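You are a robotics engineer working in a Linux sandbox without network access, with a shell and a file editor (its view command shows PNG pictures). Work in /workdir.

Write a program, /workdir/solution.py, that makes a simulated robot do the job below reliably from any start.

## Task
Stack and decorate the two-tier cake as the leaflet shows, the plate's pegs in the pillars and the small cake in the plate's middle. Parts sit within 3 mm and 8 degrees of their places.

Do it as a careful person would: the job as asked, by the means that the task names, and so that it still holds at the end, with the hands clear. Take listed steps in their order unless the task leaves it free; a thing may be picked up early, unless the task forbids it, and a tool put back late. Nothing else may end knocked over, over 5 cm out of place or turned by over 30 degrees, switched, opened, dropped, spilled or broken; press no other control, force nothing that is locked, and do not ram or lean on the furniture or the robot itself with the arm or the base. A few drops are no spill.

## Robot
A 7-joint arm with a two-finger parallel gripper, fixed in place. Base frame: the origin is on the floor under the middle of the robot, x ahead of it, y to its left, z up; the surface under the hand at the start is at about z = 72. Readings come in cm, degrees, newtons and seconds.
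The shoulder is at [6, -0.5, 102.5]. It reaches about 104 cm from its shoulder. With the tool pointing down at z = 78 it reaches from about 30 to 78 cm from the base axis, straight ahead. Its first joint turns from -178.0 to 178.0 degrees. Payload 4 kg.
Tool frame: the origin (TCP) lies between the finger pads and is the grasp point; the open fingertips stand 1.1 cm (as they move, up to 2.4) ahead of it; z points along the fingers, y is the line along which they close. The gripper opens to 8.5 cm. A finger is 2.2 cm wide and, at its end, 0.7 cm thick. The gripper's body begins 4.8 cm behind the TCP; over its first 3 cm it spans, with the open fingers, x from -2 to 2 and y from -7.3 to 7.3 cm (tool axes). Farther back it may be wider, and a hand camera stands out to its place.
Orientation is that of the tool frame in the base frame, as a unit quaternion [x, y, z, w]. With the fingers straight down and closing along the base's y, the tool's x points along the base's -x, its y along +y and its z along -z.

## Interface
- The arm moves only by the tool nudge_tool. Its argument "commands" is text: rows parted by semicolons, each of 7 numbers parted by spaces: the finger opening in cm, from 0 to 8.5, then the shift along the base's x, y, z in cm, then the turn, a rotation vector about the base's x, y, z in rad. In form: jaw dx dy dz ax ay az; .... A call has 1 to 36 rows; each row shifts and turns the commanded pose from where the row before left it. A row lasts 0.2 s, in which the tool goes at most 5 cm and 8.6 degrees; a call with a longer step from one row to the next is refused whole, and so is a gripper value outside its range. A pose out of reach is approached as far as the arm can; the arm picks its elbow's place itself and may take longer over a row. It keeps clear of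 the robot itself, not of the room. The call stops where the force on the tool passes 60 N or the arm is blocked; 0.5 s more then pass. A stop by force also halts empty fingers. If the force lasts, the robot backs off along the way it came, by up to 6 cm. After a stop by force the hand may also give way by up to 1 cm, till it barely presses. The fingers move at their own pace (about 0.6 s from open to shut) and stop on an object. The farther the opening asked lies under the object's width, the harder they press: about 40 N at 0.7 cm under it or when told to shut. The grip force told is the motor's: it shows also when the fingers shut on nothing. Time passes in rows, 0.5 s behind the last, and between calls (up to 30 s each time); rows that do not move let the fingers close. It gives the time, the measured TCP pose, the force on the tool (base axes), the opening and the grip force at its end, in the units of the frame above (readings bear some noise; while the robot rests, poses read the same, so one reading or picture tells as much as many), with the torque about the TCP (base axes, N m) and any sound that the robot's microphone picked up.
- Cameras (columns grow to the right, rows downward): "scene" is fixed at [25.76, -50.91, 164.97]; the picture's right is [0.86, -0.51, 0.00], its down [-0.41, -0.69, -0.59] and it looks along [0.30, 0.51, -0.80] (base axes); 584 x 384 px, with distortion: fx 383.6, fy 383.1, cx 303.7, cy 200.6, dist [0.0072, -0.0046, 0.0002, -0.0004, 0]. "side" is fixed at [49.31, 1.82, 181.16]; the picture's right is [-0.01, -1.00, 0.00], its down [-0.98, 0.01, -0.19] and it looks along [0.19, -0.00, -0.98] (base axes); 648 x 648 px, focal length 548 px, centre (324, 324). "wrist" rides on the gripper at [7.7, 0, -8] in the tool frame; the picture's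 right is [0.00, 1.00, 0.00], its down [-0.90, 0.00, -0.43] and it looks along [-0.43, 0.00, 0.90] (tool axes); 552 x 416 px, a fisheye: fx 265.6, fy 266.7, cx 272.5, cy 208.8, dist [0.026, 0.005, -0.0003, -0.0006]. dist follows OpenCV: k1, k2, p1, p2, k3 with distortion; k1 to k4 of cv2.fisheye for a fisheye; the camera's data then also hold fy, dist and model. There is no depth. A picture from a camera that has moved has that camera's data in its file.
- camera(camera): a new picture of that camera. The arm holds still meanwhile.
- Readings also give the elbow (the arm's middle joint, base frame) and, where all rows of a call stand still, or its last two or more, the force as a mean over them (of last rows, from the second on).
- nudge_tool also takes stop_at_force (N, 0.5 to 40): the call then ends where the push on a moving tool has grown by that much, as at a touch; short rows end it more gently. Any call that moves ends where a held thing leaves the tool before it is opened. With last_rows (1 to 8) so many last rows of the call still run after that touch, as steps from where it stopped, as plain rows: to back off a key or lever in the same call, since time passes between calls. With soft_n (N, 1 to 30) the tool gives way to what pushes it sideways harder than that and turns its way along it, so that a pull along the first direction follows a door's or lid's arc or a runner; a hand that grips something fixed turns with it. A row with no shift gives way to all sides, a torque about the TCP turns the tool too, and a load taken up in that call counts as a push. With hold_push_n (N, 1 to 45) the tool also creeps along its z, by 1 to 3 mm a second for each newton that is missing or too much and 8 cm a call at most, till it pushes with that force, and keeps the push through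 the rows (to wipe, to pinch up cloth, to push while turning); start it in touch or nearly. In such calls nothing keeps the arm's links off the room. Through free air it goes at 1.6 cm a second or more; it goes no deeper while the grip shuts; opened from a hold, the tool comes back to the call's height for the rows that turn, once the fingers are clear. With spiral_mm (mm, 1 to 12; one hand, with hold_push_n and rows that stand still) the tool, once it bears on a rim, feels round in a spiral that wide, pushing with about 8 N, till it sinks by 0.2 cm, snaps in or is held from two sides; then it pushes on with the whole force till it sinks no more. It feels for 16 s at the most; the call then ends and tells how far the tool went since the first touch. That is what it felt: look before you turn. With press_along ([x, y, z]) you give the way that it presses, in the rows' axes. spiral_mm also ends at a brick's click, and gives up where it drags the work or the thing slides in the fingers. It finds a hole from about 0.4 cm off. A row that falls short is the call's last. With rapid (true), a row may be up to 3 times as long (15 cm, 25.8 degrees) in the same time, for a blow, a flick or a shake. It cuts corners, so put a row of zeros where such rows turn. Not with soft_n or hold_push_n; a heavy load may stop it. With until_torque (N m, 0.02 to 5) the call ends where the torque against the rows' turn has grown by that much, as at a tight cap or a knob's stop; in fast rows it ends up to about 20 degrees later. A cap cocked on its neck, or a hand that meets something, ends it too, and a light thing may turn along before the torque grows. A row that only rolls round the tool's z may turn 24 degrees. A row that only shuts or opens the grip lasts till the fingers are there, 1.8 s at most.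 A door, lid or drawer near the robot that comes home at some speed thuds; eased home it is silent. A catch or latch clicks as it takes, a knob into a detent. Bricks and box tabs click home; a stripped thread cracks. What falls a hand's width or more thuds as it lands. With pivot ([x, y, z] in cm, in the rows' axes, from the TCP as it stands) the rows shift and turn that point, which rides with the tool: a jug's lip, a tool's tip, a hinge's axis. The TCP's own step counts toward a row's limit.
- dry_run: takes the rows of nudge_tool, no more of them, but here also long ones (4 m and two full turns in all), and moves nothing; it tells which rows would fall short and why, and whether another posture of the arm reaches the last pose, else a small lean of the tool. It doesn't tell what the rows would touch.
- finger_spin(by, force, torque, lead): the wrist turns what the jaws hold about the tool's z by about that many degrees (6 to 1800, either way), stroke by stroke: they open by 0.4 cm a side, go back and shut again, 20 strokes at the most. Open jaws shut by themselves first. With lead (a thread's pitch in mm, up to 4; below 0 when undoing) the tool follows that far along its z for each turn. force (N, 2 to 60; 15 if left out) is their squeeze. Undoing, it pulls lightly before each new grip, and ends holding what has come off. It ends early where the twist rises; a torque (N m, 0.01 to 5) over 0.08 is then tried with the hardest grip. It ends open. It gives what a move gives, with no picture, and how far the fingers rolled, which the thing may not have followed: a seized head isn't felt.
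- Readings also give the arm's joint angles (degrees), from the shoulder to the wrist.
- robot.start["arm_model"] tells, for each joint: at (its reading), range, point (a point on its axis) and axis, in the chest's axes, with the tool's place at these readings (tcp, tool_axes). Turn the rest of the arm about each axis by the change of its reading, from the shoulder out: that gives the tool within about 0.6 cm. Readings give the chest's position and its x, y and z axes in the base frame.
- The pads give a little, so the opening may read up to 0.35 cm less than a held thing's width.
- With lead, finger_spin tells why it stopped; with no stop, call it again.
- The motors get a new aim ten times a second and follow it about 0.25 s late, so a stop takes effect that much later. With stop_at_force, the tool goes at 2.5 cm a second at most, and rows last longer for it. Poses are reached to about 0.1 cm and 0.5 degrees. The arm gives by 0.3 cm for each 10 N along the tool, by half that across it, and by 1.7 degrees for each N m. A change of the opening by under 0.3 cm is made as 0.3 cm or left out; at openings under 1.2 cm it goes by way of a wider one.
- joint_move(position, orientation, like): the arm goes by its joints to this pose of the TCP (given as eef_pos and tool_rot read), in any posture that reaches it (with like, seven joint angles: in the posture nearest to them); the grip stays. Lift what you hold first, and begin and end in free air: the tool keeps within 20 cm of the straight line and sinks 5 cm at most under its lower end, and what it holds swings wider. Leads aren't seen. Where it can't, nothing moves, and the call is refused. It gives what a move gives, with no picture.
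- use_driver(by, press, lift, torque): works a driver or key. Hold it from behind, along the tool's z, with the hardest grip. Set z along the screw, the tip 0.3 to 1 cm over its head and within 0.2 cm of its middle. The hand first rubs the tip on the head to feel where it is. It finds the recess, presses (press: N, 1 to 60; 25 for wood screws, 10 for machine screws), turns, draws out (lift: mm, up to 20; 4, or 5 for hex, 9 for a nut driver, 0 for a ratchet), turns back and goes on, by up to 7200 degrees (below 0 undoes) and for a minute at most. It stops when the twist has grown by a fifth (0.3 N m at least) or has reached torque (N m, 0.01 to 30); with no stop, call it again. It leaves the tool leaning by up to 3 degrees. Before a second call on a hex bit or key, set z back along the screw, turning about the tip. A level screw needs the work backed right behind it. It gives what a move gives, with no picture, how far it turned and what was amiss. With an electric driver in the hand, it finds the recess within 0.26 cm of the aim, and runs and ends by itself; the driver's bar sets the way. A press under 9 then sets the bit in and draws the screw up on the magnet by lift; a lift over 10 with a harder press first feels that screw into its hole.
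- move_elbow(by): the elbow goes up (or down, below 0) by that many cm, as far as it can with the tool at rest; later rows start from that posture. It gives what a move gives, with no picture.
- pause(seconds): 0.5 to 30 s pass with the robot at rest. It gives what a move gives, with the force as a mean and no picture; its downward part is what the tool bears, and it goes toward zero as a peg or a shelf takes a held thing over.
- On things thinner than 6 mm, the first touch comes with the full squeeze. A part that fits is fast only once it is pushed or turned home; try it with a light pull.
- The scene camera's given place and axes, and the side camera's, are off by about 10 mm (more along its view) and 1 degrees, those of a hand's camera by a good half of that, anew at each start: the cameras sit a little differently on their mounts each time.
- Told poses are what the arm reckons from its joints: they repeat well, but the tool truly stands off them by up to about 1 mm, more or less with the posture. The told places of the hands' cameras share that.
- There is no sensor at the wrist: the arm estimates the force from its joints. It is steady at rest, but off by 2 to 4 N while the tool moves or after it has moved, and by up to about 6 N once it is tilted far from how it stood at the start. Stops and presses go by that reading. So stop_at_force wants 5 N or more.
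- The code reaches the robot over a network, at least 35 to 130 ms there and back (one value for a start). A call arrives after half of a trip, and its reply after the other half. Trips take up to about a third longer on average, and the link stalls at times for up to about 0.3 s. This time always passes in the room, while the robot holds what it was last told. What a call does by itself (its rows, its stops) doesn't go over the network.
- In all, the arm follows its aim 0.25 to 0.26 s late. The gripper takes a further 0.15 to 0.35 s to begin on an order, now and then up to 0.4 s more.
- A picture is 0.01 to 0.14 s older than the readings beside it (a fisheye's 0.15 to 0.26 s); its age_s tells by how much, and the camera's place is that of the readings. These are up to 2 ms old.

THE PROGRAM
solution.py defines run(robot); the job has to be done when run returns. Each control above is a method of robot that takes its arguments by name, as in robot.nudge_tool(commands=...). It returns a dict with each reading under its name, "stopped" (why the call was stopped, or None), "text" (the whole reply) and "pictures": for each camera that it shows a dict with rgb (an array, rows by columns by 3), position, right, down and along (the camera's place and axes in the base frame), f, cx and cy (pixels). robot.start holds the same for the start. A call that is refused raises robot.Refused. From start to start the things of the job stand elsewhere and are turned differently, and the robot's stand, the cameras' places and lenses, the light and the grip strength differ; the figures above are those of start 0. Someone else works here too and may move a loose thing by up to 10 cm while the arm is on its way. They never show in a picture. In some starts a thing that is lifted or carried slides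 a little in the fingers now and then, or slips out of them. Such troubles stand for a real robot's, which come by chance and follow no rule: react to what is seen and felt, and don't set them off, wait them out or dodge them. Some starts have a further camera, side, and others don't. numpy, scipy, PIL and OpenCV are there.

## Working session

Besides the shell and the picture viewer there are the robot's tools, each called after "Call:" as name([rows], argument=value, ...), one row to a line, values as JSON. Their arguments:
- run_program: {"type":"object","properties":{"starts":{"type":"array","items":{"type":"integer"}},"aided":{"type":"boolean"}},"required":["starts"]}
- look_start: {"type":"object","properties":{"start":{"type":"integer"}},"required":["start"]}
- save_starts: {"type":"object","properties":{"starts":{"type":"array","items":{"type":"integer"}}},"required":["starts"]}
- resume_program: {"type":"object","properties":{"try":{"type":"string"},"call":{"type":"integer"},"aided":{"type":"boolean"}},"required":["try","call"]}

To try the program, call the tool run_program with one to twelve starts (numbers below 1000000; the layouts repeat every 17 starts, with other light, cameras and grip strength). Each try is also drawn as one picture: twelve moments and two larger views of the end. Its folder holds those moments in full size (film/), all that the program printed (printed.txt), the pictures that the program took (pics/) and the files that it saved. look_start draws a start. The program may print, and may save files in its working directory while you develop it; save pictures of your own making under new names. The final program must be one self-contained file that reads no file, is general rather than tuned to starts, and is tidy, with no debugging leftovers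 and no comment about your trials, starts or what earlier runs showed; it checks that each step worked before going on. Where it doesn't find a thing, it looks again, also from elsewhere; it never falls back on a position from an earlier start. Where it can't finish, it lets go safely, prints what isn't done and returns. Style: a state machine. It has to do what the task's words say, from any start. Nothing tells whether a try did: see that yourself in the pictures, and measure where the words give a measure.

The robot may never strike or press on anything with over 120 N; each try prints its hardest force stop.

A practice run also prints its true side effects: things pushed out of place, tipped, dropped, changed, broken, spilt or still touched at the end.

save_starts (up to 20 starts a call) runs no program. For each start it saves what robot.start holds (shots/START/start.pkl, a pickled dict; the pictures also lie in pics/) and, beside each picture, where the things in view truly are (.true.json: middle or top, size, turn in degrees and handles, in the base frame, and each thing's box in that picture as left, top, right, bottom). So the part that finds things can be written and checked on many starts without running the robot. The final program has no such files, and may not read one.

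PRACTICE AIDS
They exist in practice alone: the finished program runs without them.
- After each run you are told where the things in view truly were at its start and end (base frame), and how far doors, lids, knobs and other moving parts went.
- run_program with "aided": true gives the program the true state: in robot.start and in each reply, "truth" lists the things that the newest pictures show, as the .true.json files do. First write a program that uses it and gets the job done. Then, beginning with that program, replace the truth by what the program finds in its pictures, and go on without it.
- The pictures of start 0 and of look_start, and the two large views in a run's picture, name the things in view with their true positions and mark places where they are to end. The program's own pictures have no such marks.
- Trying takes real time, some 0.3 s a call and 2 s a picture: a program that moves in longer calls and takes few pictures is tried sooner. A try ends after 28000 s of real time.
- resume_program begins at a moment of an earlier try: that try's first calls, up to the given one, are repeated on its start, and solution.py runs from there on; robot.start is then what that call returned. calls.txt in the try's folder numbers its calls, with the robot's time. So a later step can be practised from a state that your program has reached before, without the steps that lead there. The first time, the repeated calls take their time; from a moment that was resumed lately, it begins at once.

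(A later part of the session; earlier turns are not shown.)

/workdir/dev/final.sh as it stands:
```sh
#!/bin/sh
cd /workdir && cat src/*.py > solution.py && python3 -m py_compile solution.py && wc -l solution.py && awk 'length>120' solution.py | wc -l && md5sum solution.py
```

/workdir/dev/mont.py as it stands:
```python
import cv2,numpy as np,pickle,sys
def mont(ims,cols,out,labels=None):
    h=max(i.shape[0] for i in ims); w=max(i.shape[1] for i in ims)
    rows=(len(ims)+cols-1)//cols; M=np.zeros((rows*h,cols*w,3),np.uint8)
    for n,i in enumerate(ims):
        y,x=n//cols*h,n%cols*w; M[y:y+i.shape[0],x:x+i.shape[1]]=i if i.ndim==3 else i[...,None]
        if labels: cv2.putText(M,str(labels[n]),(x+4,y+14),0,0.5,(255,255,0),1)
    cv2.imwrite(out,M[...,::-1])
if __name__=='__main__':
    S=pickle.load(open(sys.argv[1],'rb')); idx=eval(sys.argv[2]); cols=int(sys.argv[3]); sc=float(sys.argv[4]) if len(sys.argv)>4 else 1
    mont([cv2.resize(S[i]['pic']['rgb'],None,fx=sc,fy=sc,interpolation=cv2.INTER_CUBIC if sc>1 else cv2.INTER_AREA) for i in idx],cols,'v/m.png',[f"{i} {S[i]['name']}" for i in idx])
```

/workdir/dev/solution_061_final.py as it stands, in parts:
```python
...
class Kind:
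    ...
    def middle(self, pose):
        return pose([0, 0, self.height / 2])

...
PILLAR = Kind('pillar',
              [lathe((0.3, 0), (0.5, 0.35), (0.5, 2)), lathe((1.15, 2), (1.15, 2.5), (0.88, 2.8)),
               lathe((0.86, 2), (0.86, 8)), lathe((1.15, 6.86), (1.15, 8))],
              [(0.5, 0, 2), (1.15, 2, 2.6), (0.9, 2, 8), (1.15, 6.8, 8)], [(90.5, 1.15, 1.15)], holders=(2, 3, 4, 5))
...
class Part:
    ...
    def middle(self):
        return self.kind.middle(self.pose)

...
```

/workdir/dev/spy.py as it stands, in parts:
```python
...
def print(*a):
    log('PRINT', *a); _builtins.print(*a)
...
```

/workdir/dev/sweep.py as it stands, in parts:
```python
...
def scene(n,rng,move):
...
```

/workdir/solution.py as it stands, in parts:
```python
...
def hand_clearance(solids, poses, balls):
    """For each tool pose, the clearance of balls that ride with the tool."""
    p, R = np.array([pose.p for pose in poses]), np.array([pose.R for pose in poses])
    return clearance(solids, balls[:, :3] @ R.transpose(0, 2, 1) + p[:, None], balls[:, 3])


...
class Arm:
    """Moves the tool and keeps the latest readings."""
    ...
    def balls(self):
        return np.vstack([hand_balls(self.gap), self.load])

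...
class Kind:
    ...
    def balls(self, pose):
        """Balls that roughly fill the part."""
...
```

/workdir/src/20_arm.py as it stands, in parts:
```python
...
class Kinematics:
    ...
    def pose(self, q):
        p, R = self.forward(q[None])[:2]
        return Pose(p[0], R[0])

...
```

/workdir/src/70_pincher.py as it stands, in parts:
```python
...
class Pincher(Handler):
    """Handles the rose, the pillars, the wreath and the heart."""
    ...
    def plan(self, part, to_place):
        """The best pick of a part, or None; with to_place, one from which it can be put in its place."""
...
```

```bash
cd /workdir && tail -n 110 runs/063_start133/calls.txt | awk '{printf "%s:%s:%s ", $1,$2,substr($4,1,1)}'; echo; sleep 420; cat dev/sweep0.txt; cat dev/sweep1.txt; cat /tmp/sw.err
```

```text
691:1109.2:n 692:1111.0:j 693:1111.9:n 694:1113.0:p 695:1113.1:c 696:1115.9:j 697:1119.5:j 698:1120.6:j 699:1121.4:n 700:1122.5:p 701:1122.6:c 702:1123.7:n 703:1125.9:n 704:1128.5:n 705:1130.5:n 706:1131.7:p 707:1131.8:c 708:1133.1:n 709:1134.2:p 710:1135.6:n 711:1136.6:n 712:1137.8:j 713:1138.7:n 714:1139.8:p 715:1139.9:c 716:1144.2:j 717:1145.0:n 718:1146.1:p 719:1146.2:c 720:1147.5:j 721:1150.0:j 722:1151.6:j 723:1152.4:n 724:1153.6:p 725:1153.7:c 726:1154.9:j 727:1157.5:j 728:1159.4:j 729:1160.2:n 730:1161.3:p 731:1161.4:c 732:1165.9:j 733:1166.7:n 734:1167.8:p 735:1168.0:c 736:1169.3:n 737:1172.2:n 738:1176.9:j 739:1181.3:j 740:1182.2:n 741:1183.3:p 742:1183.4:c 743:1184.4:n 744:1186.3:n 745:1187.5:n 746:1188.3:n 747:1189.7:n 748:1190.8:p 749:1192.2:n 750:1193.2:n 751:1195.5:j 752:1196.3:n 753:1197.4:p 754:1197.5:c 755:1200.8:j 756:1203.4:j 757:1205.9:j 758:1210.4:j 759:1211.5:j 760:1212.3:n 761:1213.4:p 762:1213.5:c 763:1214.6:n 764:1216.8:n 765:1218.9:n 766:1220.7:n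 767:1221.8:p 768:1221.9:c 769:1223.0:n 770:1225.0:n 771:1226.4:n 772:1227.5:p 773:1227.6:c 774:1230.2:n 775:1232.4:n 776:1233.5:p 777:1233.7:c 778:1234.7:n 779:1235.8:p 780:1237.2:n 781:1238.2:n 782:1240.2:j 783:1241.0:n 784:1242.2:p 785:1242.3:c 786:1249.3:j 787:1250.1:n 788:1251.2:p 789:1251.3:c 790:1252.6:j 791:1255.8:j 792:1257.6:j 793:1258.4:n 794:1259.5:p 795:1259.7:c 796:1260.5:n 797:1263.2:j 798:1264.0:n 799:1265.1:p 800:1265.2:c 
0 0  ok 22s
0 1  ok 20s
1 0 h ok 22s
1 1 h ok 22s
2 0 p ok 24s
2 1 p ok 25s
3 0 b ok 23s
3 1 b ok 23s
4 0 h ok 22s
4 1 h ok 21s
5 0  ok 20s
5 1  ok 20s
6 0 pb ok 25s
6 1 pb ok 25s
7 0 p ok 22s
7 1 p ok 22s
8 0  ok 21s
8 1  ok 21s
9 0  ok 20s
9 1  ok 20s
10 0  ok 22s
10 1  ok 21s
11 0 h ok 21s
11 1 h ok 21s
12 0 b ok 22s
12 1 b ok 22s
13 0  ok 22s
13 1  ok 23s
14 0 p ok 23s
14 1 p ok 23s
15 0  ok 21s
15 1  ok 21s
16 0 b ok 24s
16 1 b ok 23s
0 2  ok 21s
0 3  ok 20s
0 4 b ok 21s
1 2 b ok 21s
1 3 h ok 21s
1 4 h ok 22s
2 2 p ok 23s
2 3  ok 21s
2 4  ok 20s
3 2 h ok 19s
3 3 pb ok 21s
3 4 b ok 19s
4 2  ok 18s
4 3 b ok 19s
4 4 p ok 19s
5 2  ok 18s
5 3  ok 18s
5 4  ok 18s
6 2 pb ok 23s
6 3 b ok 23s
6 4 b ok 23s
7 2 p ok 22s
7 3  ok 20s
7 4 b ok 25s
8 2  ok 23s
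8 3 p ok 25s
8 4 p ok 23s
9 2  ok 21s
9 3 b ok 23s
9 4 h ok 21s
10 2 pb ok 26s
10 3  ok 21s
10 4 p ok 24s
11 2 h ok 21s
11 3 h ok 21s
11 4 p ok 21s
12 2 pb ok 24s
12 3 p ok 23s
12 4 bb ok 23s
13 2  ok 22s
13 3  ok 21s
13 4 b ok 24s
14 2 pb ok 25s
14 3  ok 20s
14 4 p ok 22s
15 2 [pillar:the pillar cannot be reached][pillar:the pillar cannot be reached][pillar:the pillar cannot be reached][pillar:the pillar cannot be reached][pillar:the pillar cannot be reached] FAIL pillar 21s
15 3  ok 17s
15 4 ph ok 21s
16 2 b ok 20s
16 3 b ok 20s
16 4 b ok 20s
```

```bash
cd /workdir && cat > /tmp/u.py <<'E'
import sys; sys.path.insert(0,'/workdir/dev')
from sweep import *
arm,sc,eyes=scene(15,np.random.default_rng(1502),0.7)
h=Pincher(arm,sc,eyes)
print(sc.board.p,[x.pose.p[:2].round(1) for x in sc.holders])
for p in sc.parts: print(p.kind.name,p.middle.round(1),p.pose.z.round(2), p.kind is PILLAR and h.plan(p,False) is not None)
import matplotlib
E
python3 /tmp/u.py; cat dev/resume.py; ls dev/state*.pkl; grep -n "_resume2" -r /tmp/*.py | head
```

```text
[59.1   2.54 73.  ] [array([ 58.5, -12.5]), array([ 69.5, -12. ]), array([70., 16.]), array([68.5, 22. ]), array([70., 28.]), array([68.4, 34. ])]
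large cake [57.7  2.6 76.9] [0. 0. 1.] False
small cake [ 48.3 -25.   75.8] [-0.01 -0.02  1.  ] False
separator plate [49.  21.4 73.8] [-0.01 -0.01  1.  ] False
wreath [ 60.3 -17.9  73.6] [ 0.02 -0.    1.  ] False
heart [ 69.3 -30.4  73.8] [-0.99 -0.06 -0.1 ] False
pillar [62.6 26.5 74.1] [0.99 0.13 0.  ] True
pillar [71.2 32.3 74.1] [-0.95 -0.3  -0.02] False
pillar [66.  24.  74.1] [ 0.95  0.32 -0.02] True
pillar [61.8 31.9 74.1] [-0.98 -0.22 -0.02] True
rose [ 56.6 -34.2  74.3] [0. 0. 1.] False


# ---- development: go on from a saved state
def _resume(run, call):
    notes = _pickle.load(open(f'/workdir/runs/{run}/notes.pkl', 'rb'))
    first = _pickle.load(open(f'/workdir/runs/{run}/trace.pkl', 'rb'))[0][2]
    _, _, board, parts, corr, gain, centred = [n for n in notes if n[0] == 'state' and n[1] == call][0]
    kinds = {k.name: k for k in (LARGE, *Job.ORDER)}; init = Job.__init__; _BASE[0] = call
    def start(job, robot):
        robot.start = {**first, **robot.pause(seconds=0.5), 'arm_model': first['arm_model']}
        now, robot.start = robot.start, first; robot.trace[0] = ('start', {}, first)
        init(job, robot); job.arm._read(now); job.arm.aim = job.arm.pose; job.arm.jaw = min(now['finger_gap'], 8.5)
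        sc = job.scene; sc.set_board(Pose(*board)); globals()['steel_edge'] = lambda v, m, o, n: [(19.7,43.9),(21,41.5),(22.4,43.1),(19.9,44),(19.7,43.8),(19.7,40.2),(21.2,42.8),(19.7,43.1),(20.3,43.3),(19.7,44.4),(20.4,41.6),(19.7,43.4),(19.7,40.2),(20.4,41.5),(19.7,41),(19.7,44.3),(21.6,41.2)][int(run.split('start')[1]) % 17][int(n > 30)]; sc.furnish(None); sc.unseen = []
        sc.parts = [Part(kinds[k], Pose(p, R), placed) for k, p, R, placed in parts]; sc.large = sc.parts[0]
        cam = job.eyes.camera; cam.correction = Pose(*corr); cam.gain = gain; cam.doubt = 0.25; job.centred = centred
        robot.notes.append(('cal', *corr)); log('@ calibrated before')
        def once(): del job.survey; return job.choose
        job.survey = once
    Job.__init__ = start
dev/state101.pkl
dev/state102.pkl
dev/state104.pkl
dev/state108.pkl
dev/state124.pkl
/tmp/args.py:4:_resume2(102, 102, (72.6, -3.62, -3.74, 5), _setup)Traceback (most recent call last):
  File "/tmp/u.py", line 7, in <module>
    import matplotlib
ModuleNotFoundError: No module named 'matplotlib'
```

```bash
cd /workdir && cat > /tmp/force.py <<'E'


# ---- development: every pick goes by the lead-in
_travel, _way0, _lead0 = Arm.travel, Arm._way, Arm._lead_in
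_F = [0]
def _t(self, track, solids):
    _F[0] = len(track) > 1
    try: _travel(self, track, solids)
    finally: _F[0] = 0
def _w(self, track, solids): return None if _F[0] == 1 else _way0(self, track, solids)
def _l(self, track, solids):
    r = _lead0(self, track, solids); _F[0] = 0
    print('lead-in', (r[0].p - track[0].p).round(1), 'room', hand_clearance(solids, [r[0], track[0]], self.balls()).round(1)); return r
Arm.travel, Arm._way, Arm._lead_in = _t, _w, _l
E
cat src/*.py /tmp/force.py > solution.py && python3 -m py_compile solution.py
```

```text
(no output)
```

Call:
run_program(starts=[133], aided=true)

```text
start 133: the program ran to its end; ended at 1325 s after 858 calls; force stops 0; side effects: none; picture: runs/064_start133/film.png
truly, at the start (base frame, cm): large iced cake middle [51.9, -7.7, 76.8], turned -90.0 degrees; cake pillar middle [62.5, 7.8, 74.1], turned 138.0 degrees; cake pillar middle [64.3, 17.9, 77.2], turned -90.0 degrees; cake pillar middle [59.3, 26.7, 74.0], turned -177.0 degrees; cake pillar middle [59.8, 19.0, 74.1], turned -28.0 degrees; sugar rose middle [52.0, -33.4, 75.3], turned 98.0 degrees; separator plate middle [42.9, 18.3, 73.7], turned 124.0 degrees; small iced cake middle [40.4, -37.2, 75.6], turned -153.0 degrees; sugar wreath middle [59.2, -31.4, 73.6], turned -45.0 degrees; heart topper middle [64.0, -22.1, 76.9], turned -90.0 degrees; green prep board middle [53.4, -7.6, 73.6], turned -90.0 degrees
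truly, at the end (base frame, cm): large iced cake middle [52.2, -7.6, 76.8], turned -89.0 degrees; cake pillar middle [48.8, -4.2, 82.7], turned 15.0 degrees; cake pillar middle [55.6, -4.1, 82.7], turned -135.0 degrees; cake pillar middle [55.7, -10.9, 82.7], turned 125.0 degrees; cake pillar middle [48.9, -11.0, 82.7], turned 155.0 degrees; sugar rose middle [52.2, -7.6, 81.0], turned 136.0 degrees; separator plate middle [52.3, -7.5, 86.4], turned 91.0 degrees; small iced cake middle [52.3, -7.5, 89.8], turned -141.0 degrees; sugar wreath middle [52.3, -7.5, 93.1], turned -41.0 degrees; heart topper middle [52.3, -7.5, 94.2], turned -179.0 degrees; green prep board middle [53.6, -7.5, 73.6], turned -90.0 degrees
truly, parts that move: pasta roller crank turns from 0 (shut) to 360 (open) degrees: -0 at the start, -0 to -0 on the way, -0 at the end; pasta roller back roll turns from 0 (shut) to 360 (open) degrees: -0 at the start, -0 to -0 on the way, -0 at the end; cooking apple basket slides from 0 (shut) to 250 (open) mm: 0 at the start, 0 to 0 on the way, 0 at the end; pasta roller front roll turns from 0 (shut) to 360 (open) degrees: 0 at the start, 0 to 0 on the way, 0 at the end
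lead-in [-4.6  2.3 10.9] room [14.8  5.2]
lead-in [-5.5 -1.4  5.9] room [11.1  5. ]
lead-in [ 0.  0. 10.] room [7.9 2.9]
lead-in [-5.8 -1.8  6. ] room [11.1  5.2]
lead-in [-5.9 -0.5 16. ] room [11.3  5. ]
lead-in [-5.8 -1.1 11. ] room [12.1  5.1]
lead-in [-4.   4.4  6. ] room [10.2  4.3]
lead-in [-5.3  2.8 16. ] room [12.6  4.3]
Setback: the wreath has slid in the fingers.
lead-in [-5.2 -0.  12.9] room [5.9 0.8]
Setback: the heart misses its hole.
The cake is stacked and decorated.
```

```bash
cd /workdir && sh dev/final.sh
```

```text
2518 solution.py
0
8370d2368f1fcb3ffff3ff20fd90185f  solution.py
```

Call:
run_program(starts=[137,138,139,140,141,142,143])

```text
start 137: the program ran to its end; ended at 1171 s after 782 calls; force stops 0; side effects: none; picture: runs/065_start137/film.png
truly, at the start (base frame, cm): large iced cake middle [51.5, -5.3, 76.8], turned -92.0 degrees; cake pillar middle [59.1, 10.1, 74.1], turned 160.0 degrees; cake pillar middle [60.4, 19.5, 74.1], turned -151.0 degrees; cake pillar middle [56.8, 26.9, 74.1], turned 176.0 degrees; cake pillar middle [54.4, -21.0, 74.1], turned -43.0 degrees; sugar rose middle [45.2, -21.1, 75.3], turned 22.0 degrees; separator plate middle [43.4, 15.4, 73.7], turned -165.0 degrees; small iced cake middle [39.9, -37.8, 75.6], turned 95.0 degrees; sugar wreath middle [58.4, -35.8, 73.6], turned -177.0 degrees; heart topper middle [59.9, -23.0, 73.7], turned 75.0 degrees; green prep board middle [53.0, -5.3, 73.6], turned -92.0 degrees
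truly, at the end (base frame, cm): large iced cake middle [51.6, -5.0, 76.8], turned -91.0 degrees; cake pillar middle [55.0, -8.4, 82.7], turned 112.0 degrees; cake pillar middle [48.2, -8.3, 82.7], turned 100.0 degrees; cake pillar middle [55.1, -1.7, 82.7], turned 21.0 degrees; cake pillar middle [48.3, -1.5, 82.7], turned 8.0 degrees; sugar rose middle [51.6, -5.0, 81.0], turned 51.0 degrees; separator plate middle [51.6, -5.0, 86.4], turned 179.0 degrees; small iced cake middle [51.8, -4.9, 89.8], turned 89.0 degrees; sugar wreath middle [51.7, -4.9, 93.1], turned -167.0 degrees; heart topper middle [51.8, -4.9, 94.2], turned -1.0 degrees; green prep board middle [53.1, -5.0, 73.6], turned -92.0 degrees
truly, parts that move: pasta roller crank turns from 0 (shut) to 360 (open) degrees: -0 at the start, -0 to -0 on the way, -0 at the end; pasta roller front roll turns from 0 (shut) to 360 (open) degrees: 0 at the start, 0 to 0 on the way, 0 at the end; pasta roller back roll turns from 0 (shut) to 360 (open) degrees: -0 at the start, -0 to -0 on the way, -0 at the end; cooking apple basket slides from 0 (shut) to 250 (open) mm: 0 at the start, 0 to 0 on the way, 0 at the end
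The cake is stacked and decorated.

start 138: the program ran to its end; ended at 1629 s after 1061 calls; force stops 0; side effects: none; picture: runs/065_start138/film.png
truly, at the start (base frame, cm): large iced cake middle [45.3, 1.2, 76.8], turned -89.0 degrees; cake pillar middle [52.5, 29.5, 74.1], turned -90.0 degrees; cake pillar middle [51.0, 18.2, 74.1], turned -61.0 degrees; cake pillar middle [55.2, 14.4, 74.1], turned -158.0 degrees; cake pillar middle [48.8, 14.3, 74.1], turned 121.0 degrees; sugar rose middle [31.4, 8.6, 75.3], turned 9.0 degrees; separator plate middle [35.2, 26.9, 73.7], turned 101.0 degrees; small iced cake middle [45.7, -26.5, 75.6], turned -171.0 degrees; sugar wreath middle [57.7, -26.4, 73.6], turned 110.0 degrees; heart topper middle [51.4, -12.9, 73.7], turned 56.0 degrees; green prep board middle [46.8, 1.2, 73.6], turned -89.0 degrees; pasta roller crank middle [80.3, -24.5, 92.8], turned to -0.0 degrees (shut 0.0, open 360.0)
truly, at the end (base frame, cm): large iced cake middle [45.5, 1.4, 76.8], turned -89.0 degrees; cake pillar middle [48.9, 4.9, 82.7], turned 29.0 degrees; cake pillar middle [42.1, 4.8, 82.7], turned -57.0 degrees; cake pillar middle [42.2, -2.0, 82.7], turned 128.0 degrees; cake pillar middle [49.0, -1.9, 82.7], turned 166.0 degrees; sugar rose middle [45.5, 1.4, 81.0], turned -13.0 degrees; separator plate middle [45.6, 1.5, 86.4], turned 91.0 degrees; small iced cake middle [45.5, 1.5, 89.8], turned 178.0 degrees; sugar wreath middle [45.6, 1.4, 93.1], turned 155.0 degrees; heart topper middle [45.6, 1.5, 94.2], turned 0.0 degrees; green prep board middle [47.0, 1.5, 73.6], turned -89.0 degrees
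truly, parts that move: pasta roller crank turns from 0 (shut) to 360 (open) degrees: -0 at the start, -0 to -0 on the way, -0 at the end; pasta roller front roll turns from 0 (shut) to 360 (open) degrees: 0 at the start, 0 to 0 on the way, 0 at the end; pasta roller back roll turns from 0 (shut) to 360 (open) degrees: -0 at the start, -0 to -0 on the way, -0 at the end; cooking apple basket slides from 0 (shut) to 250 (open) mm: 0 at the start, 0 to 0 on the way, 0 at the end
Setback: the fingers met something beside the pillar.
Setback: the pillar has slid in the fingers.
Setback: the pillar has slid in the fingers.
Setback: the small cake has slipped out.
Setback: the small cake has moved.
Setback: the arm stopped on its way (the held thing left the tool; the commanded pose is now the measured one).
Setback: the heart misses its hole.
The cake is stacked and decorated.

start 139: the program ran to its end; ended at 1248 s after 859 calls; force stops 0; side effects: none; picture: runs/065_start139/film.png
truly, at the start (base frame, cm): large iced cake middle [52.5, -7.5, 76.8], turned -90.0 degrees; cake pillar middle [54.0, 8.6, 74.1], turned 124.0 degrees; cake pillar middle [48.1, 26.2, 74.1], turned -73.0 degrees; cake pillar middle [59.2, 17.6, 74.1], turned 61.0 degrees; cake pillar middle [54.7, 24.0, 74.1], turned -147.0 degrees; sugar rose middle [59.6, -42.9, 75.3], turned -32.0 degrees; separator plate middle [41.3, 14.0, 73.7], turned -81.0 degrees; small iced cake middle [43.9, -30.3, 75.6], turned -41.0 degrees; sugar wreath middle [63.6, -30.2, 73.6], turned -69.0 degrees; heart topper middle [55.4, -24.4, 73.7], turned -14.0 degrees; green prep board middle [54.0, -7.5, 73.6], turned -90.0 degrees
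truly, at the end (base frame, cm): large iced cake middle [52.7, -7.3, 76.8], turned -90.0 degrees; cake pillar middle [56.2, -10.7, 82.7], turned 152.0 degrees; cake pillar middle [49.3, -4.0, 82.7], turned 20.0 degrees; cake pillar middle [49.4, -10.7, 82.7], turned 8.0 degrees; cake pillar middle [56.1, -3.9, 82.7], turned 31.0 degrees; sugar rose middle [52.7, -7.3, 81.0], turned -63.0 degrees; separator plate middle [52.8, -7.4, 86.4], turned -90.0 degrees; small iced cake middle [52.8, -7.5, 89.8], turned -17.0 degrees; sugar wreath middle [52.8, -7.5, 93.1], turned -41.0 degrees; heart topper middle [52.8, -7.5, 94.2], turned 1.0 degrees; green prep board middle [54.2, -7.3, 73.6], turned -90.0 degrees
truly, parts that move: pasta roller crank turns from 0 (shut) to 360 (open) degrees: -0 at the start, -0 to -0 on the way, -0 at the end; cooking apple basket slides from 0 (shut) to 250 (open) mm: 0 at the start, 0 to 0 on the way, 0 at the end; pasta roller front roll turns from 0 (shut) to 360 (open) degrees: 0 at the start, 0 to 0 on the way, 0 at the end; pasta roller back roll turns from 0 (shut) to 360 (open) degrees: -0 at the start, -0 to -0 on the way, -0 at the end
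Setback: the fingers met something beside the rose.
Setback: the pillar has slid in the fingers.
The cake is stacked and decorated.

start 140: the program ran to its end; ended at 1194 s after 796 calls; force stops 0; side effects: none; picture: runs/065_start140/film.png
truly, at the start (base frame, cm): large iced cake middle [64.9, 2.2, 76.8], turned 95.0 degrees; cake pillar middle [64.6, 15.9, 74.1], turned 74.0 degrees; cake pillar middle [67.9, 21.6, 74.1], turned -25.0 degrees; cake pillar middle [71.6, 21.5, 77.2], turned -89.0 degrees; cake pillar middle [47.2, 0.9, 74.1], turned 178.0 degrees; sugar rose middle [52.0, -12.4, 75.3], turned -89.0 degrees; separator plate middle [54.7, 31.0, 73.7], turned 114.0 degrees; small iced cake middle [52.6, -24.1, 75.6], turned 60.0 degrees; sugar wreath middle [70.8, -32.1, 73.6], turned 119.0 degrees; heart topper middle [68.9, -13.0, 73.7], turned 39.0 degrees; sugared doughnut middle [62.8, -56.9, 88.8]
truly, at the end (base frame, cm): large iced cake middle [65.1, 2.4, 76.8], turned 95.0 degrees; cake pillar middle [61.5, 5.5, 82.7], turned 87.0 degrees; cake pillar middle [62.0, -1.3, 82.7], turned 103.0 degrees; cake pillar middle [68.3, 6.0, 82.7], turned -115.0 degrees; cake pillar middle [68.8, -0.7, 82.7], turned 164.0 degrees; sugar rose middle [65.1, 2.4, 81.0], turned -52.0 degrees; separator plate middle [65.2, 2.3, 86.4], turned 95.0 degrees; small iced cake middle [65.3, 2.3, 89.8], turned 73.0 degrees; sugar wreath middle [65.3, 2.3, 93.1], turned 143.0 degrees; heart topper middle [65.3, 2.3, 94.2], turned 5.0 degrees; two-tier cake leaflet middle [98.0, 13.4, 100.6], turned -88.0 degrees; green prep board middle [62.6, 2.1, 73.6], turned -89.0 degrees
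truly, parts that move: pasta roller crank turns from 0 (shut) to 360 (open) degrees: -0 at the start, -0 to -0 on the way, -0 at the end; pasta roller front roll turns from 0 (shut) to 360 (open) degrees: 0 at the start, 0 to 0 on the way, 0 at the end; pasta roller back roll turns from 0 (shut) to 360 (open) degrees: -0 at the start, -0 to -0 on the way, -0 at the end; cooking apple basket slides from 0 (shut) to 250 (open) mm: 0 at the start, 0 to 0 on the way, 0 at the end
The cake is stacked and decorated.

start 141: the program ran to its end; ended at 1513 s after 1020 calls; force stops 0; side effects: none; picture: runs/065_start141/film.png
truly, at the start (base frame, cm): large iced cake middle [59.2, -6.0, 76.8], turned 175.0 degrees; cake pillar middle [76.7, -9.0, 74.1], turned -99.0 degrees; cake pillar middle [74.1, 25.0, 74.1], turned 15.0 degrees; cake pillar middle [78.1, -2.4, 74.1], turned -122.0 degrees; cake pillar middle [62.9, -17.4, 74.1], turned 128.0 degrees; sugar rose middle [68.9, -37.2, 75.3], turned 10.0 degrees; separator plate middle [57.4, 16.3, 73.7], turned -136.0 degrees; small iced cake middle [55.4, -32.7, 75.6], turned -154.0 degrees; sugar wreath middle [76.3, -36.3, 73.6], turned -56.0 degrees; heart topper middle [75.1, -23.0, 73.7], turned -115.0 degrees
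truly, at the end (base frame, cm): large iced cake middle [59.5, -5.9, 76.8], turned 174.0 degrees; cake pillar middle [55.7, -8.9, 82.7], turned 15.0 degrees; cake pillar middle [63.2, -2.9, 82.7], turned 62.0 degrees; cake pillar middle [62.5, -9.6, 82.7], turned 106.0 degrees; cake pillar middle [56.4, -2.1, 82.7], turned -149.0 degrees; sugar rose middle [59.4, -5.9, 81.0], turned 121.0 degrees; separator plate middle [59.4, -6.0, 86.4], turned 174.0 degrees; small iced cake middle [59.7, -6.4, 89.8], turned -164.0 degrees; sugar wreath middle [59.7, -6.3, 93.1], turned -47.0 degrees; heart topper middle [59.7, -6.4, 94.2], turned 173.0 degrees
truly, parts that move: pasta roller crank turns from 0 (shut) to 360 (open) degrees: -0 at the start, -0 to -0 on the way, -0 at the end; cooking apple basket slides from 0 (shut) to 250 (open) mm: 0 at the start, 0 to 0 on the way, 0 at the end; pasta roller front roll turns from 0 (shut) to 360 (open) degrees: 0 at the start, 0 to 0 on the way, 0 at the end; pasta roller back roll turns from 0 (shut) to 360 (open) degrees: -0 at the start, -0 to -0 on the way, -0 at the end
Setback: the small cake is not in the middle of the plate.
The cake is stacked and decorated.

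start 142: the program ran to its end; ended at 1500 s after 1010 calls; force stops 0; side effects: none; picture: runs/065_start142/film.png
truly, at the start (base frame, cm): large iced cake middle [46.6, -14.3, 76.8], turned -90.0 degrees; cake pillar middle [54.8, 18.7, 74.1], turned 115.0 degrees; cake pillar middle [59.0, 14.6, 74.1], turned -73.0 degrees; cake pillar middle [54.7, 3.5, 74.1], turned -25.0 degrees; cake pillar middle [55.4, -0.9, 74.1], turned -57.0 degrees; sugar rose middle [47.7, -29.3, 75.5], turned -90.0 degrees; separator plate middle [42.9, 10.3, 73.7], turned -170.0 degrees; small iced cake middle [41.3, -43.4, 75.6], turned -104.0 degrees; sugar wreath middle [55.5, -32.1, 73.6], turned 90.0 degrees; heart topper middle [41.2, -32.8, 73.7], turned 141.0 degrees; two-tier cake leaflet middle [83.2, -5.0, 100.6], turned -97.0 degrees; green prep board middle [48.1, -14.3, 73.6], turned -90.0 degrees
truly, at the end (base frame, cm): large iced cake middle [46.7, -14.2, 76.8], turned -90.0 degrees; cake pillar middle [43.3, -10.9, 82.7], turned 38.0 degrees; cake pillar middle [43.3, -17.7, 82.7], turned -8.0 degrees; cake pillar middle [50.1, -17.6, 82.7], turned 155.0 degrees; cake pillar middle [50.1, -10.8, 82.7], turned 60.0 degrees; sugar rose middle [46.7, -14.2, 81.0], turned -69.0 degrees; separator plate middle [46.6, -14.3, 86.4], turned -180.0 degrees; small iced cake middle [46.5, -14.2, 89.8], turned -112.0 degrees; sugar wreath middle [46.5, -14.2, 93.1], turned 87.0 degrees; heart topper middle [46.5, -14.2, 94.2], turned 0.0 degrees; green prep board middle [48.1, -14.2, 73.6], turned -90.0 degrees
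truly, parts that move: pasta roller crank turns from 0 (shut) to 360 (open) degrees: -0 at the start, -0 to -0 on the way, -0 at the end; pasta roller front roll turns from 0 (shut) to 360 (open) degrees: 0 at the start, 0 to 0 on the way, 0 at the end; cooking apple basket slides from 0 (shut) to 250 (open) mm: 0 at the start, 0 to 0 on the way, 0 at the end; pasta roller back roll turns from 0 (shut) to 360 (open) degrees: -0 at the start, -0 to -0 on the way, -0 at the end
Setback: the pillar has slid in the fingers.
Setback: the pillar does not go in.
Setback: the pillar does not go in.
Setback: the pillar does not go in.
Setback: the pillar has slid in the fingers.
Setback: the pillar has slid in the fingers.
The cake is stacked and decorated.

start 143: the program ran to its end; ended at 1228 s after 804 calls; force stops 0; side effects: none; picture: runs/065_start143/film.png
truly, at the start (base frame, cm): large iced cake middle [59.8, 1.4, 76.8], turned -91.0 degrees; cake pillar middle [67.8, 22.7, 74.1], turned 5.0 degrees; cake pillar middle [63.5, 26.3, 74.1], turned -2.0 degrees; cake pillar middle [62.7, 33.8, 74.1], turned -55.0 degrees; cake pillar middle [69.3, 30.8, 74.1], turned 55.0 degrees; sugar rose middle [55.7, -34.4, 75.3], turned 80.0 degrees; separator plate middle [49.4, 26.7, 73.7], turned -75.0 degrees; small iced cake middle [52.9, -16.7, 75.6], turned 3.0 degrees; sugar wreath middle [70.0, -29.4, 73.6], turned 87.0 degrees; heart topper middle [66.6, -14.4, 73.7], turned 37.0 degrees; green prep board middle [61.3, 1.3, 73.6], turned -91.0 degrees
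truly, at the end (base frame, cm): large iced cake middle [60.1, 1.5, 76.8], turned -90.0 degrees; cake pillar middle [56.8, 4.9, 82.7], turned 69.0 degrees; cake pillar middle [63.6, 4.9, 82.7], turned 80.0 degrees; cake pillar middle [63.6, -1.9, 82.7], turned 112.0 degrees; cake pillar middle [56.8, -1.9, 82.7], turned 148.0 degrees; sugar rose middle [60.2, 1.5, 81.0], turned 109.0 degrees; separator plate middle [60.1, 1.4, 86.4], turned -90.0 degrees; small iced cake middle [60.0, 1.3, 89.8], turned -12.0 degrees; sugar wreath middle [60.0, 1.5, 93.1], turned 102.0 degrees; heart topper middle [60.0, 1.4, 94.2], turned 179.0 degrees; green prep board middle [61.7, 1.5, 73.6], turned -90.0 degrees
truly, parts that move: pasta roller crank turns from 0 (shut) to 360 (open) degrees: -0 at the start, -0 to -0 on the way, -0 at the end; cooking apple basket slides from 0 (shut) to 250 (open) mm: 0 at the start, 0 to 0 on the way, 0 at the end; pasta roller front roll turns from 0 (shut) to 360 (open) degrees: 0 at the start, 0 to 0 on the way, 0 at the end; pasta roller back roll turns from 0 (shut) to 360 (open) degrees: -0 at the start, -0 to -0 on the way, -0 at the end
Setback: the pillar has slid in the fingers.
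The cake is stacked and decorated.
```

```bash
cd /workdir && cat dev/pm.py dev/pv.py; python3 dev/pm.py 065_start141 | tail -n 75; cat src/50_sight.py
```

```text
import sys,glob,cv2,json; sys.path.insert(0,'/workdir/dev')
from mont import mont
def pics(run): return sorted(glob.glob(f'/workdir/runs/{run}/pics/*_wrist.png'),key=lambda f:int(f.split('/')[-1].split('_')[0]))
if __name__=='__main__':
    F=pics(sys.argv[1]); num=lambda f:int(f.split('/')[-1].split('_')[0])
    if len(sys.argv)==2:
        for i,f in enumerate(F):
            j=json.load(open(f[:-3]+'json')); print(i,num(f),[round(x,1) for x in j['position']],end=' | ')
    else:
        idx=[i for i in eval(sys.argv[2]) if i<len(F)]; sc=float(sys.argv[4])
        mont([cv2.resize(cv2.imread(F[i])[...,::-1],None,fx=sc,fy=sc,interpolation=cv2.INTER_AREA) for i in idx],int(sys.argv[3]),'/workdir/v/m.png',[f'{i} #{num(F[i])}' for i in idx])
import sys,json; sys.path.insert(0,'/workdir/dev')
from rp import *
from pm import pics
def fileviews(run,gaps={}):
    S=tr.shots(tr.load('/workdir/runs/044_start60/trace.pkl')[:20]); v0=views(L,S)[1][0]; mount=v0.tool.inverse()*v0.told
    cam=Camera(None); V=[]
    for i,f in enumerate(pics(run)):
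        p=json.load(open(f[:-3]+'json')); p['rgb']=cv2.imread(f)[...,::-1].copy()
        told=Pose(p['position'],np.column_stack([p[k] for k in('right','down','along')]))
        v=View(p,told*mount.inverse(),gaps.get(i,8.5),cam); v.n=i; v.raw=p['rgb']; V.append(v)
    board=fit_board(find_board(V[1]),[V[1]]); guess=board.moved(LARGE_HEIGHT*UP)
    tops=[hole_sightings(v,guess.moved(a*guess.x+l*guess.y))[0] for v in V[4:6] for a,l in itertools.product((0,-4.5,4.5,-9,9),repeat=2)]
    top=next(t for t in tops if t); top=calibrate(cam,V[8:14]+nearest_views(V[1:8],top.p,7),top)
    return V,fit_board(board,V[2:8]),top
0 0 [35.5, 24.9, 113.0] | 1 5 [52.8, -4.0, 122.0] | 2 10 [74.4, 17.0, 103.1] | 3 15 [59.4, 17.6, 103.0] | 4 19 [58.4, -7.3, 103.0] | 5 24 [73.4, -7.9, 103.0] | 6 29 [72.4, -32.9, 103.1] | 7 34 [57.5, -32.3, 103.0] | 8 39 [59.2, -6.6, 100.8] | 9 44 [59.0, -5.3, 96.7] | 10 49 [56.2, -12.3, 97.6] | 11 56 [55.3, -6.3, 98.6] | 12 63 [57.6, -0.5, 97.7] | 13 68 [58.6, -7.9, 96.8] | 14 73 [69.0, -40.9, 90.9] | 15 78 [68.9, -33.3, 90.8] | 16 86 [60.2, -42.8, 91.3] | 17 100 [56.8, -39.9, 88.7] | 18 108 [66.4, -12.2, 94.4] | 19 119 [66.2, -11.9, 90.4] | 20 128 [62.4, -7.9, 96.4] | 21 133 [63.6, 1.7, 94.3] | 22 140 [80.2, 1.5, 91.5] | 23 144 [69.5, 2.6, 89.0] | 24 150 [68.1, 4.1, 88.8] | 25 163 [59.5, 11.6, 87.7] | 26 173 [54.7, -15.8, 96.8] | 27 184 [56.1, -14.5, 93.0] | 28 196 [65.9, -7.5, 100.1] | 29 201 [57.2, -1.0, 97.5] | 30 205 [74.0, 29.4, 91.5] | 31 209 [74.0, 20.8, 91.6] | 32 218 [76.4, 16.0, 90.4] | 33 230 [73.1, 1.4, 89.3] | 34 239 [55.7, 5.8, 96.0] | 35 249 [57.0, 4.4, 92.2] | 36 261 [66.6, -5.0, 100.0] | 37 265 [67.8, 5.8, 97.5] | 38 271 [78.8, -5.2, 91.5] | 39 276 [74.5, -12.6, 91.5] | 40 281 [67.4, -7.3, 90.5] | 41 294 [73.7, 0.4, 89.4] | 42 302 [48.2, -0.1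, 96.0] | 43 311 [49.4, -1.7, 92.0] | 44 323 [59.1, -11.1, 100.1] | 45 328 [60.4, -0.4, 97.6] | 46 334 [65.1, -13.6, 91.6] | 47 338 [60.8, -21.0, 91.5] | 48 344 [55.0, -26.6, 88.8] | 49 356 [61.5, -25.1, 88.0] | 50 367 [49.2, 4.9, 97.0] | 51 376 [50.6, 3.6, 93.0] | 52 388 [59.8, -4.4, 100.1] | 53 392 [61.0, 6.3, 97.5] | 54 398 [59.9, 20.8, 94.4] | 55 403 [47.1, 22.2, 91.3] | 56 408 [39.7, 25.4, 86.0] | 57 435 [38.8, 22.2, 97.5] | 58 462 [77.5, 23.1, 103.0] | 59 466 [62.6, 23.7, 103.0] | 60 470 [61.4, -1.2, 103.0] | 61 474 [76.4, -1.9, 103.1] | 62 478 [75.2, -26.9, 103.0] | 63 482 [60.2, -26.2, 103.0] | 64 489 [62.3, 17.7, 94.3] | 65 493 [52.1, 25.3, 91.3] | 66 498 [49.0, 32.8, 85.9] | 67 525 [60.4, 39.7, 97.5] | 68 541 [63.9, 11.6, 90.4] | 69 549 [64.1, 11.7, 87.5] | 70 560 [64.3, -5.9, 107.1] | 71 564 [59.3, 5.9, 104.1] | 72 568 [57.7, -28.4, 94.5] | 73 572 [66.3, -32.5, 91.8] | 74 578 [57.4, -30.6, 91.6] | 75 583 [64.9, -22.8, 84.6] | 76 586 [65.4, -22.4, 84.6] | 77 589 [65.8, -22.0, 84.6] | 78 593 [66.2, -21.1, 84.5] | 79 596 [66.6, -20.7, 84.5] | 80 600 [67.1, -20.2, 84.5] | 81 604 [66.7, -20.6, 84.5] | 82 611 [66.5, -20.6, 90.7] | 83 627 [64.3, -0.9, 101.8] | 84 630 [64.3, -0.9, 101.8] | 85 634 [64.3, -0.8, 98.9] | 86 638 [63.5, -1.5, 98.7] | 87 643 [63.5, -1.6, 98.6] | 88 647 [64.1, -1.2, 98.7] | 89 651 [63.7, -1.6, 98.8] | 90 655 [63.8, -1.6, 98.8] | 91 659 [64.1, -1.2, 98.8] | 92 664 [64.5, -0.9, 98.8] | 93 668 [64.9, -0.5, 98.8] | 94 672 [65.6, 0.2, 98.8] | 95 676 [66.6, 1.4, 98.7] | 96 680 [67.7, 2.4, 98.8] | 97 692 [57.4, -8.1, 106.5] | 98 698 [72.1, 13.3, 103.1] | 99 702 [57.2, 14.0, 103.0] | 100 708 [50.9, -9.7, 102.6] | 101 714 [70.9, -11.6, 103.0] | 102 718 [69.8, -36.6, 103.0] | 103 722 [54.9, -35.9, 103.0] | 104 729 [57.1, -8.2, 106.7] | 105 743 [59.3, -5.8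, 110.5] | 106 755 [59.5, -5.5, 110.6] | 107 759 [72.5, -36.2, 89.6] | 108 765 [71.9, -28.2, 87.2] | 109 771 [78.5, -36.2, 92.3] | 110 783 [81.7, -35.0, 92.1] | 111 789 [63.2, -5.0, 109.4] | 112 795 [63.9, -4.8, 105.5] | 113 803 [55.6, -5.3, 109.1] | 114 807 [59.6, 3.8, 106.8] | 115 814 [59.6, -5.3, 106.6] | 116 830 [59.5, -5.7, 110.6] | 117 842 [59.5, -5.4, 110.5] | 118 856 [59.3, -5.3, 110.6] | 119 869 [59.7, -5.3, 110.5] | 120 881 [59.8, -5.4, 110.6] | 121 893 [59.8, -5.7, 110.5] | 122 898 [75.0, 18.2, 103.1] | 123 902 [60.0, 18.9, 103.0] | 124 908 [53.7, -6.0, 102.6] | 125 915 [73.9, -6.6, 103.0] | 126 919 [72.8, -31.7, 103.0] | 127 923 [57.8, -30.9, 103.0] | 128 927 [59.8, -5.7, 110.6] | 129 933 [79.5, -22.8, 90.8] | 130 937 [75.2, -13.1, 88.2] | 131 942 [61.4, -16.4, 86.9] | 132 954 [47.0, -19.6, 86.6] | 133 962 [58.9, -15.3, 110.3] | 134 969 [59.7, -5.5, 110.8] | 135 976 [58.8, -15.2, 110.3] | 136 982 [59.0, -13.2, 108.5] | 137 987 [59.0, -13.4, 107.8] | 138 991 [59.0, -13.3, 106.5] | 139 999 [59.9, -9.8, 111.1] | 140 1005 [51.5, -0.8, 108.6] | 141 1011 [59.9, -5.6, 106.5] | 142 1028 [59.4, -5.8, 110.6] | 143 1042 [59.5, -5.5, 110.5] | 144 1054 [59.6, -5.9, 110.5] | 145 1066 [59.6, -6.2, 110.5] | 146 1079 [59.7, -6.4, 110.6] | 147 1084 [59.4, -6.2, 125.7] | 

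# ---------------------------------------------------------------------- measuring in pictures

def outline(view, pieces, pose, spacing=3.0):
    """Points (part frame) along a part's silhouette in a view, and the outward normals there."""
    hulls, points, normals, owners = [], [], [], []
    for number, piece in enumerate(pieces):
        pixels = view.project(pose(piece))
        order = cv2.convexHull(pixels.astype(np.float32), returnPoints=False)[:, 0]
        corners, hull = piece[order], pixels[order]
        sides = np.roll(hull, -1, 0) - hull
        outward = unit(sides[:, ::-1] * [1, -1])
        ends = np.cumsum(norm(sides))
        along = np.arange(spacing / 2, ends[-1], spacing)
        side = np.searchsorted(ends, along)
        share = ((ends[side] - along) / norm(sides)[side])[:, None]
        points.append(corners[side] * share + np.roll(corners, -1, 0)[side] * (1 - share))
        normals.append(outward[side])
        owners.append(np.full(len(side), number))
        hulls.append((outward, (outward * hull).sum(1)))
    points, normals, owners = np.vstack(points), np.vstack(normals), np.concatenate(owners)
    beside = view.project(pose(points)) + 2 * normals
    free = view.shows(pose(points))
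    for number, (outward, limits) in enumerate(hulls):
        free &= (owners == number) | ((beside @ outward.T - limits).max(1) > 0.5)
    return points[free], normals[free]


def edges(image, pixels, normals, reach):
    """How far along each normal the image falls off most clearly, and by how much it falls there."""
    offsets = np.arange(-reach - 2, reach + 2.1, 0.5)
    across = normals[:, None, ::-1] * [1, -1]
    line = pixels[:, None] + offsets[:, None] * normals[:, None]
    profile = sum(sample(image, line + aside * across) for aside in (-1, 0, 1)) / 3
    fall, offsets = profile[:, :-6] - profile[:, 6:], offsets[3:-3]
    peaks = (fall[:, 1:-1] >= fall[:, :-2]) & (fall[:, 1:-1] >= fall[:, 2:])
    best = 1 + (peaks * fall[:, 1:-1] * np.exp(-0.5 * (offsets[1:-1] / reach) ** 2)).argmax(1)
    index = np.arange(len(pixels))
    before, at, after = (fall[index, best + step] for step in (-1, 0, 1))
    shift = np.clip(0.25 * (after - before) / np.maximum(2 * at - before - after, 1e-3), -0.25, 0.25)
    return offsets[best] + shift, at * peaks[index, best - 1]


def fit(kind, guess, views, leeway, frame=None, reaches=(8, 5, 3, 2.5)):
    """Move a guessed pose till the part's silhouette lies on the edges in the views.

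    leeway: how far it may plausibly shift along and turn about the frame's axes (cm, degrees).
    Gives the pose and the share of the silhouette that edges confirm in each view.
    """
    frame = np.eye(3) if frame is None else frame
    middle = kind.middle(guess)

    def placed(change):
        shift, turn = frame @ (change * leeway)[:3], frame @ np.radians(change * leeway)[3:]
        return guess.turned(Rotation.from_rotvec(turn).as_matrix(), middle).moved(shift)

    def misses(change):
        pose = placed(change)
        return np.concatenate([((view.project(pose(points)) - marks) * normals).sum(1)
                               for view, points, normals, marks, _ in found])

    change, images = np.zeros(6), [(view.rgb @ np.float32(kind.tint).T).max(-1) for view in views]
    for reach in reaches:
        found = []
        for view, image in zip(views, images):
            points, normals = outline(view, kind.pieces, placed(change))
            pixels = view.project(placed(change)(points))
            offsets, falls = edges(image, pixels, normals, reach)
            found.append((view, points, normals, pixels + offsets[:, None] * normals, np.clip(falls / 15 - 0.4, 0, 1)))
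        clarity = np.concatenate([entry[-1] for entry in found])
        for _ in range(3):
            miss = misses(change)
            slopes = np.column_stack([(misses(change + 1e-3 * step) - miss) * 1e3 for step in np.eye(6)])
            weights = clarity / (1 + (miss / (0.3 * reach)) ** 2) / (0.5 * reach) ** 2
            change -= np.linalg.solve((slopes.T * weights) @ slopes + np.eye(6), (slopes.T * weights) @ miss + change)
    confirmed = (np.abs(misses(change)) < 1.5) & (clarity > 0.4)
    by_view = np.split(confirmed, np.cumsum([len(entry[1]) for entry in found])[:-1])
    return placed(change), np.array([hits.mean() if len(hits) > 8 else 0.0 for hits in by_view])


def best_fit(fits):
    return max(fits, key=lambda result: result[1].min())


def silhouette(view, kind, pose):
    mask = np.zeros(view.open.shape, np.uint8)
    for piece in kind.pieces:
        cv2.fillConvexPoly(mask, cv2.convexHull(view.project(pose(piece)).round().astype(np.int32)), 1)
    return mask


def hides_tip(view, rose):
    """Whether the blossom of a rose at this pose would hide its spigot; its outline then hardly tells its tilt."""
    blossom = cv2.convexHull(view.project(rose(ROSE.pieces[0])).astype(np.float32))
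    return cv2.pointPolygonTest(blossom, view.project(rose.p).tolist(), True) > -3


def tip_matched(view, rose):
    """A held rose's pose, turned between the pads till its tip is where one shows against the board."""
    poses = [rose.turned(spin(view.tool.y, turn), rose(3.3 * UP)) for turn in np.arange(-8, 25, 0.5)]
    tips = np.array([pose.p for pose in poses])
    grey, green = (view.sample(view.shading(colour), tips) > 0.5 for colour in (is_grey, is_green))
    ends = [index for index in range(3, len(poses) - 9)
            if grey[index - 3:index + 1].all() and green[index + 3:index + 9].all()]
    return poses[ends[-1]] if ends else rose


def drift(kind, hold, before, after, reach=14):
    """By how many pixels a held part has shifted between two views; infinite if it is not found again."""
    mask = cv2.dilate(silhouette(before, kind, before.tool * hold), np.ones((5, 5), np.uint8)) * before.open
    left, top, width, height = cv2.boundingRect(mask.astype(np.uint8))
    window = np.s_[top:top + height, left:left + width]
    old, new = (np.sqrt(norm(np.concatenate([cv2.Sobel(view.rgb, -1, *way) for way in ((1, 0), (0, 1))], -1)))
                for view in (before, after))
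    around = np.pad(new, reach)[top:top + height + 2 * reach, left:left + width + 2 * reach]
    score = np.nan_to_num(cv2.matchTemplate(around, old[window], cv2.TM_CCOEFF_NORMED, mask=mask[window]))
    best = np.unravel_index(score.argmax(), score.shape)
    return norm(np.subtract(best, reach)) if score[best] > 0.33 else np.inf


def sinking(wreath, before, after):
    """By how much the wreath at a pose has sunk between two views."""
    points = np.vstack([wreath(circle(radius, 1.0, 90)) for radius in np.arange(1.6, 2.9, 0.1)])
    points = points[before.sample(before.shading(is_pink), points) > 0.3]
    if len(points) < 100:
        raise Setback('the wreath is not seen')
    depths = np.arange(-0.2, 1.2, 0.05)
    changes = norm(after.sample(after.rgb, points - depths[:, None, None] * UP) - before.sample(before.rgb, points))
    return depths[np.minimum(changes, 60).mean(1).argmin()]


def round_marks(marked, points, roundness):
    """The centres of the small round patches of a mask over a grid of level points."""
    step, centres = norm(points[1, 0] - points[0, 0]), []
    for contour in cv2.findContours(marked.astype(np.uint8), cv2.RETR_LIST, cv2.CHAIN_APPROX_NONE)[0]:
        moments = cv2.moments(contour)
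        radius = step * math.sqrt(moments['m00'] / math.pi)
        if 0.25 < radius < 0.9 and step * cv2.minEnclosingCircle(contour)[1] < roundness * radius:
            centres.append(points[0, 0] + step * np.array([moments['m01'], moments['m10'], 0]) / moments['m00'])
    return np.reshape(centres, (-1, 3))


def dark_dots(view, middle, half):
    """The holes in a pale level surface around a point."""
    points = grid(Pose(middle), half, half, 0.04)
    shade = view.sample(view.rgb[..., 1], points)
    ground = cv2.morphologyEx(cv2.blur(shade, (5, 5)), cv2.MORPH_CLOSE, np.ones((55, 55), np.uint8))
    return round_marks((shade < 0.72 * ground) & (ground > 130), points, 1.3)


def pink_rings(view, middle, half):
    """The pink rims of holes in a level surface around a point."""
    points = grid(Pose(middle), half, half, 0.04)
    red, green, _ = cv2.split(view.sample(view.rgb, points))
    blush = (red - green) / (red + green + 30)
    ground = cv2.morphologyEx(cv2.blur(blush, (5, 5)), cv2.MORPH_OPEN, np.ones((45, 45), np.uint8))
    return round_marks(blush > np.maximum(ground + 0.08, 0.1), points, 1.6)
```

```bash
cd /workdir && python3 dev/pm.py 065_start141 "[104,105,106,115,116,117,118,119,120,121,128,134,141,142,143,144,145,146]" 5 0.62
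```

```text
(no output)
```

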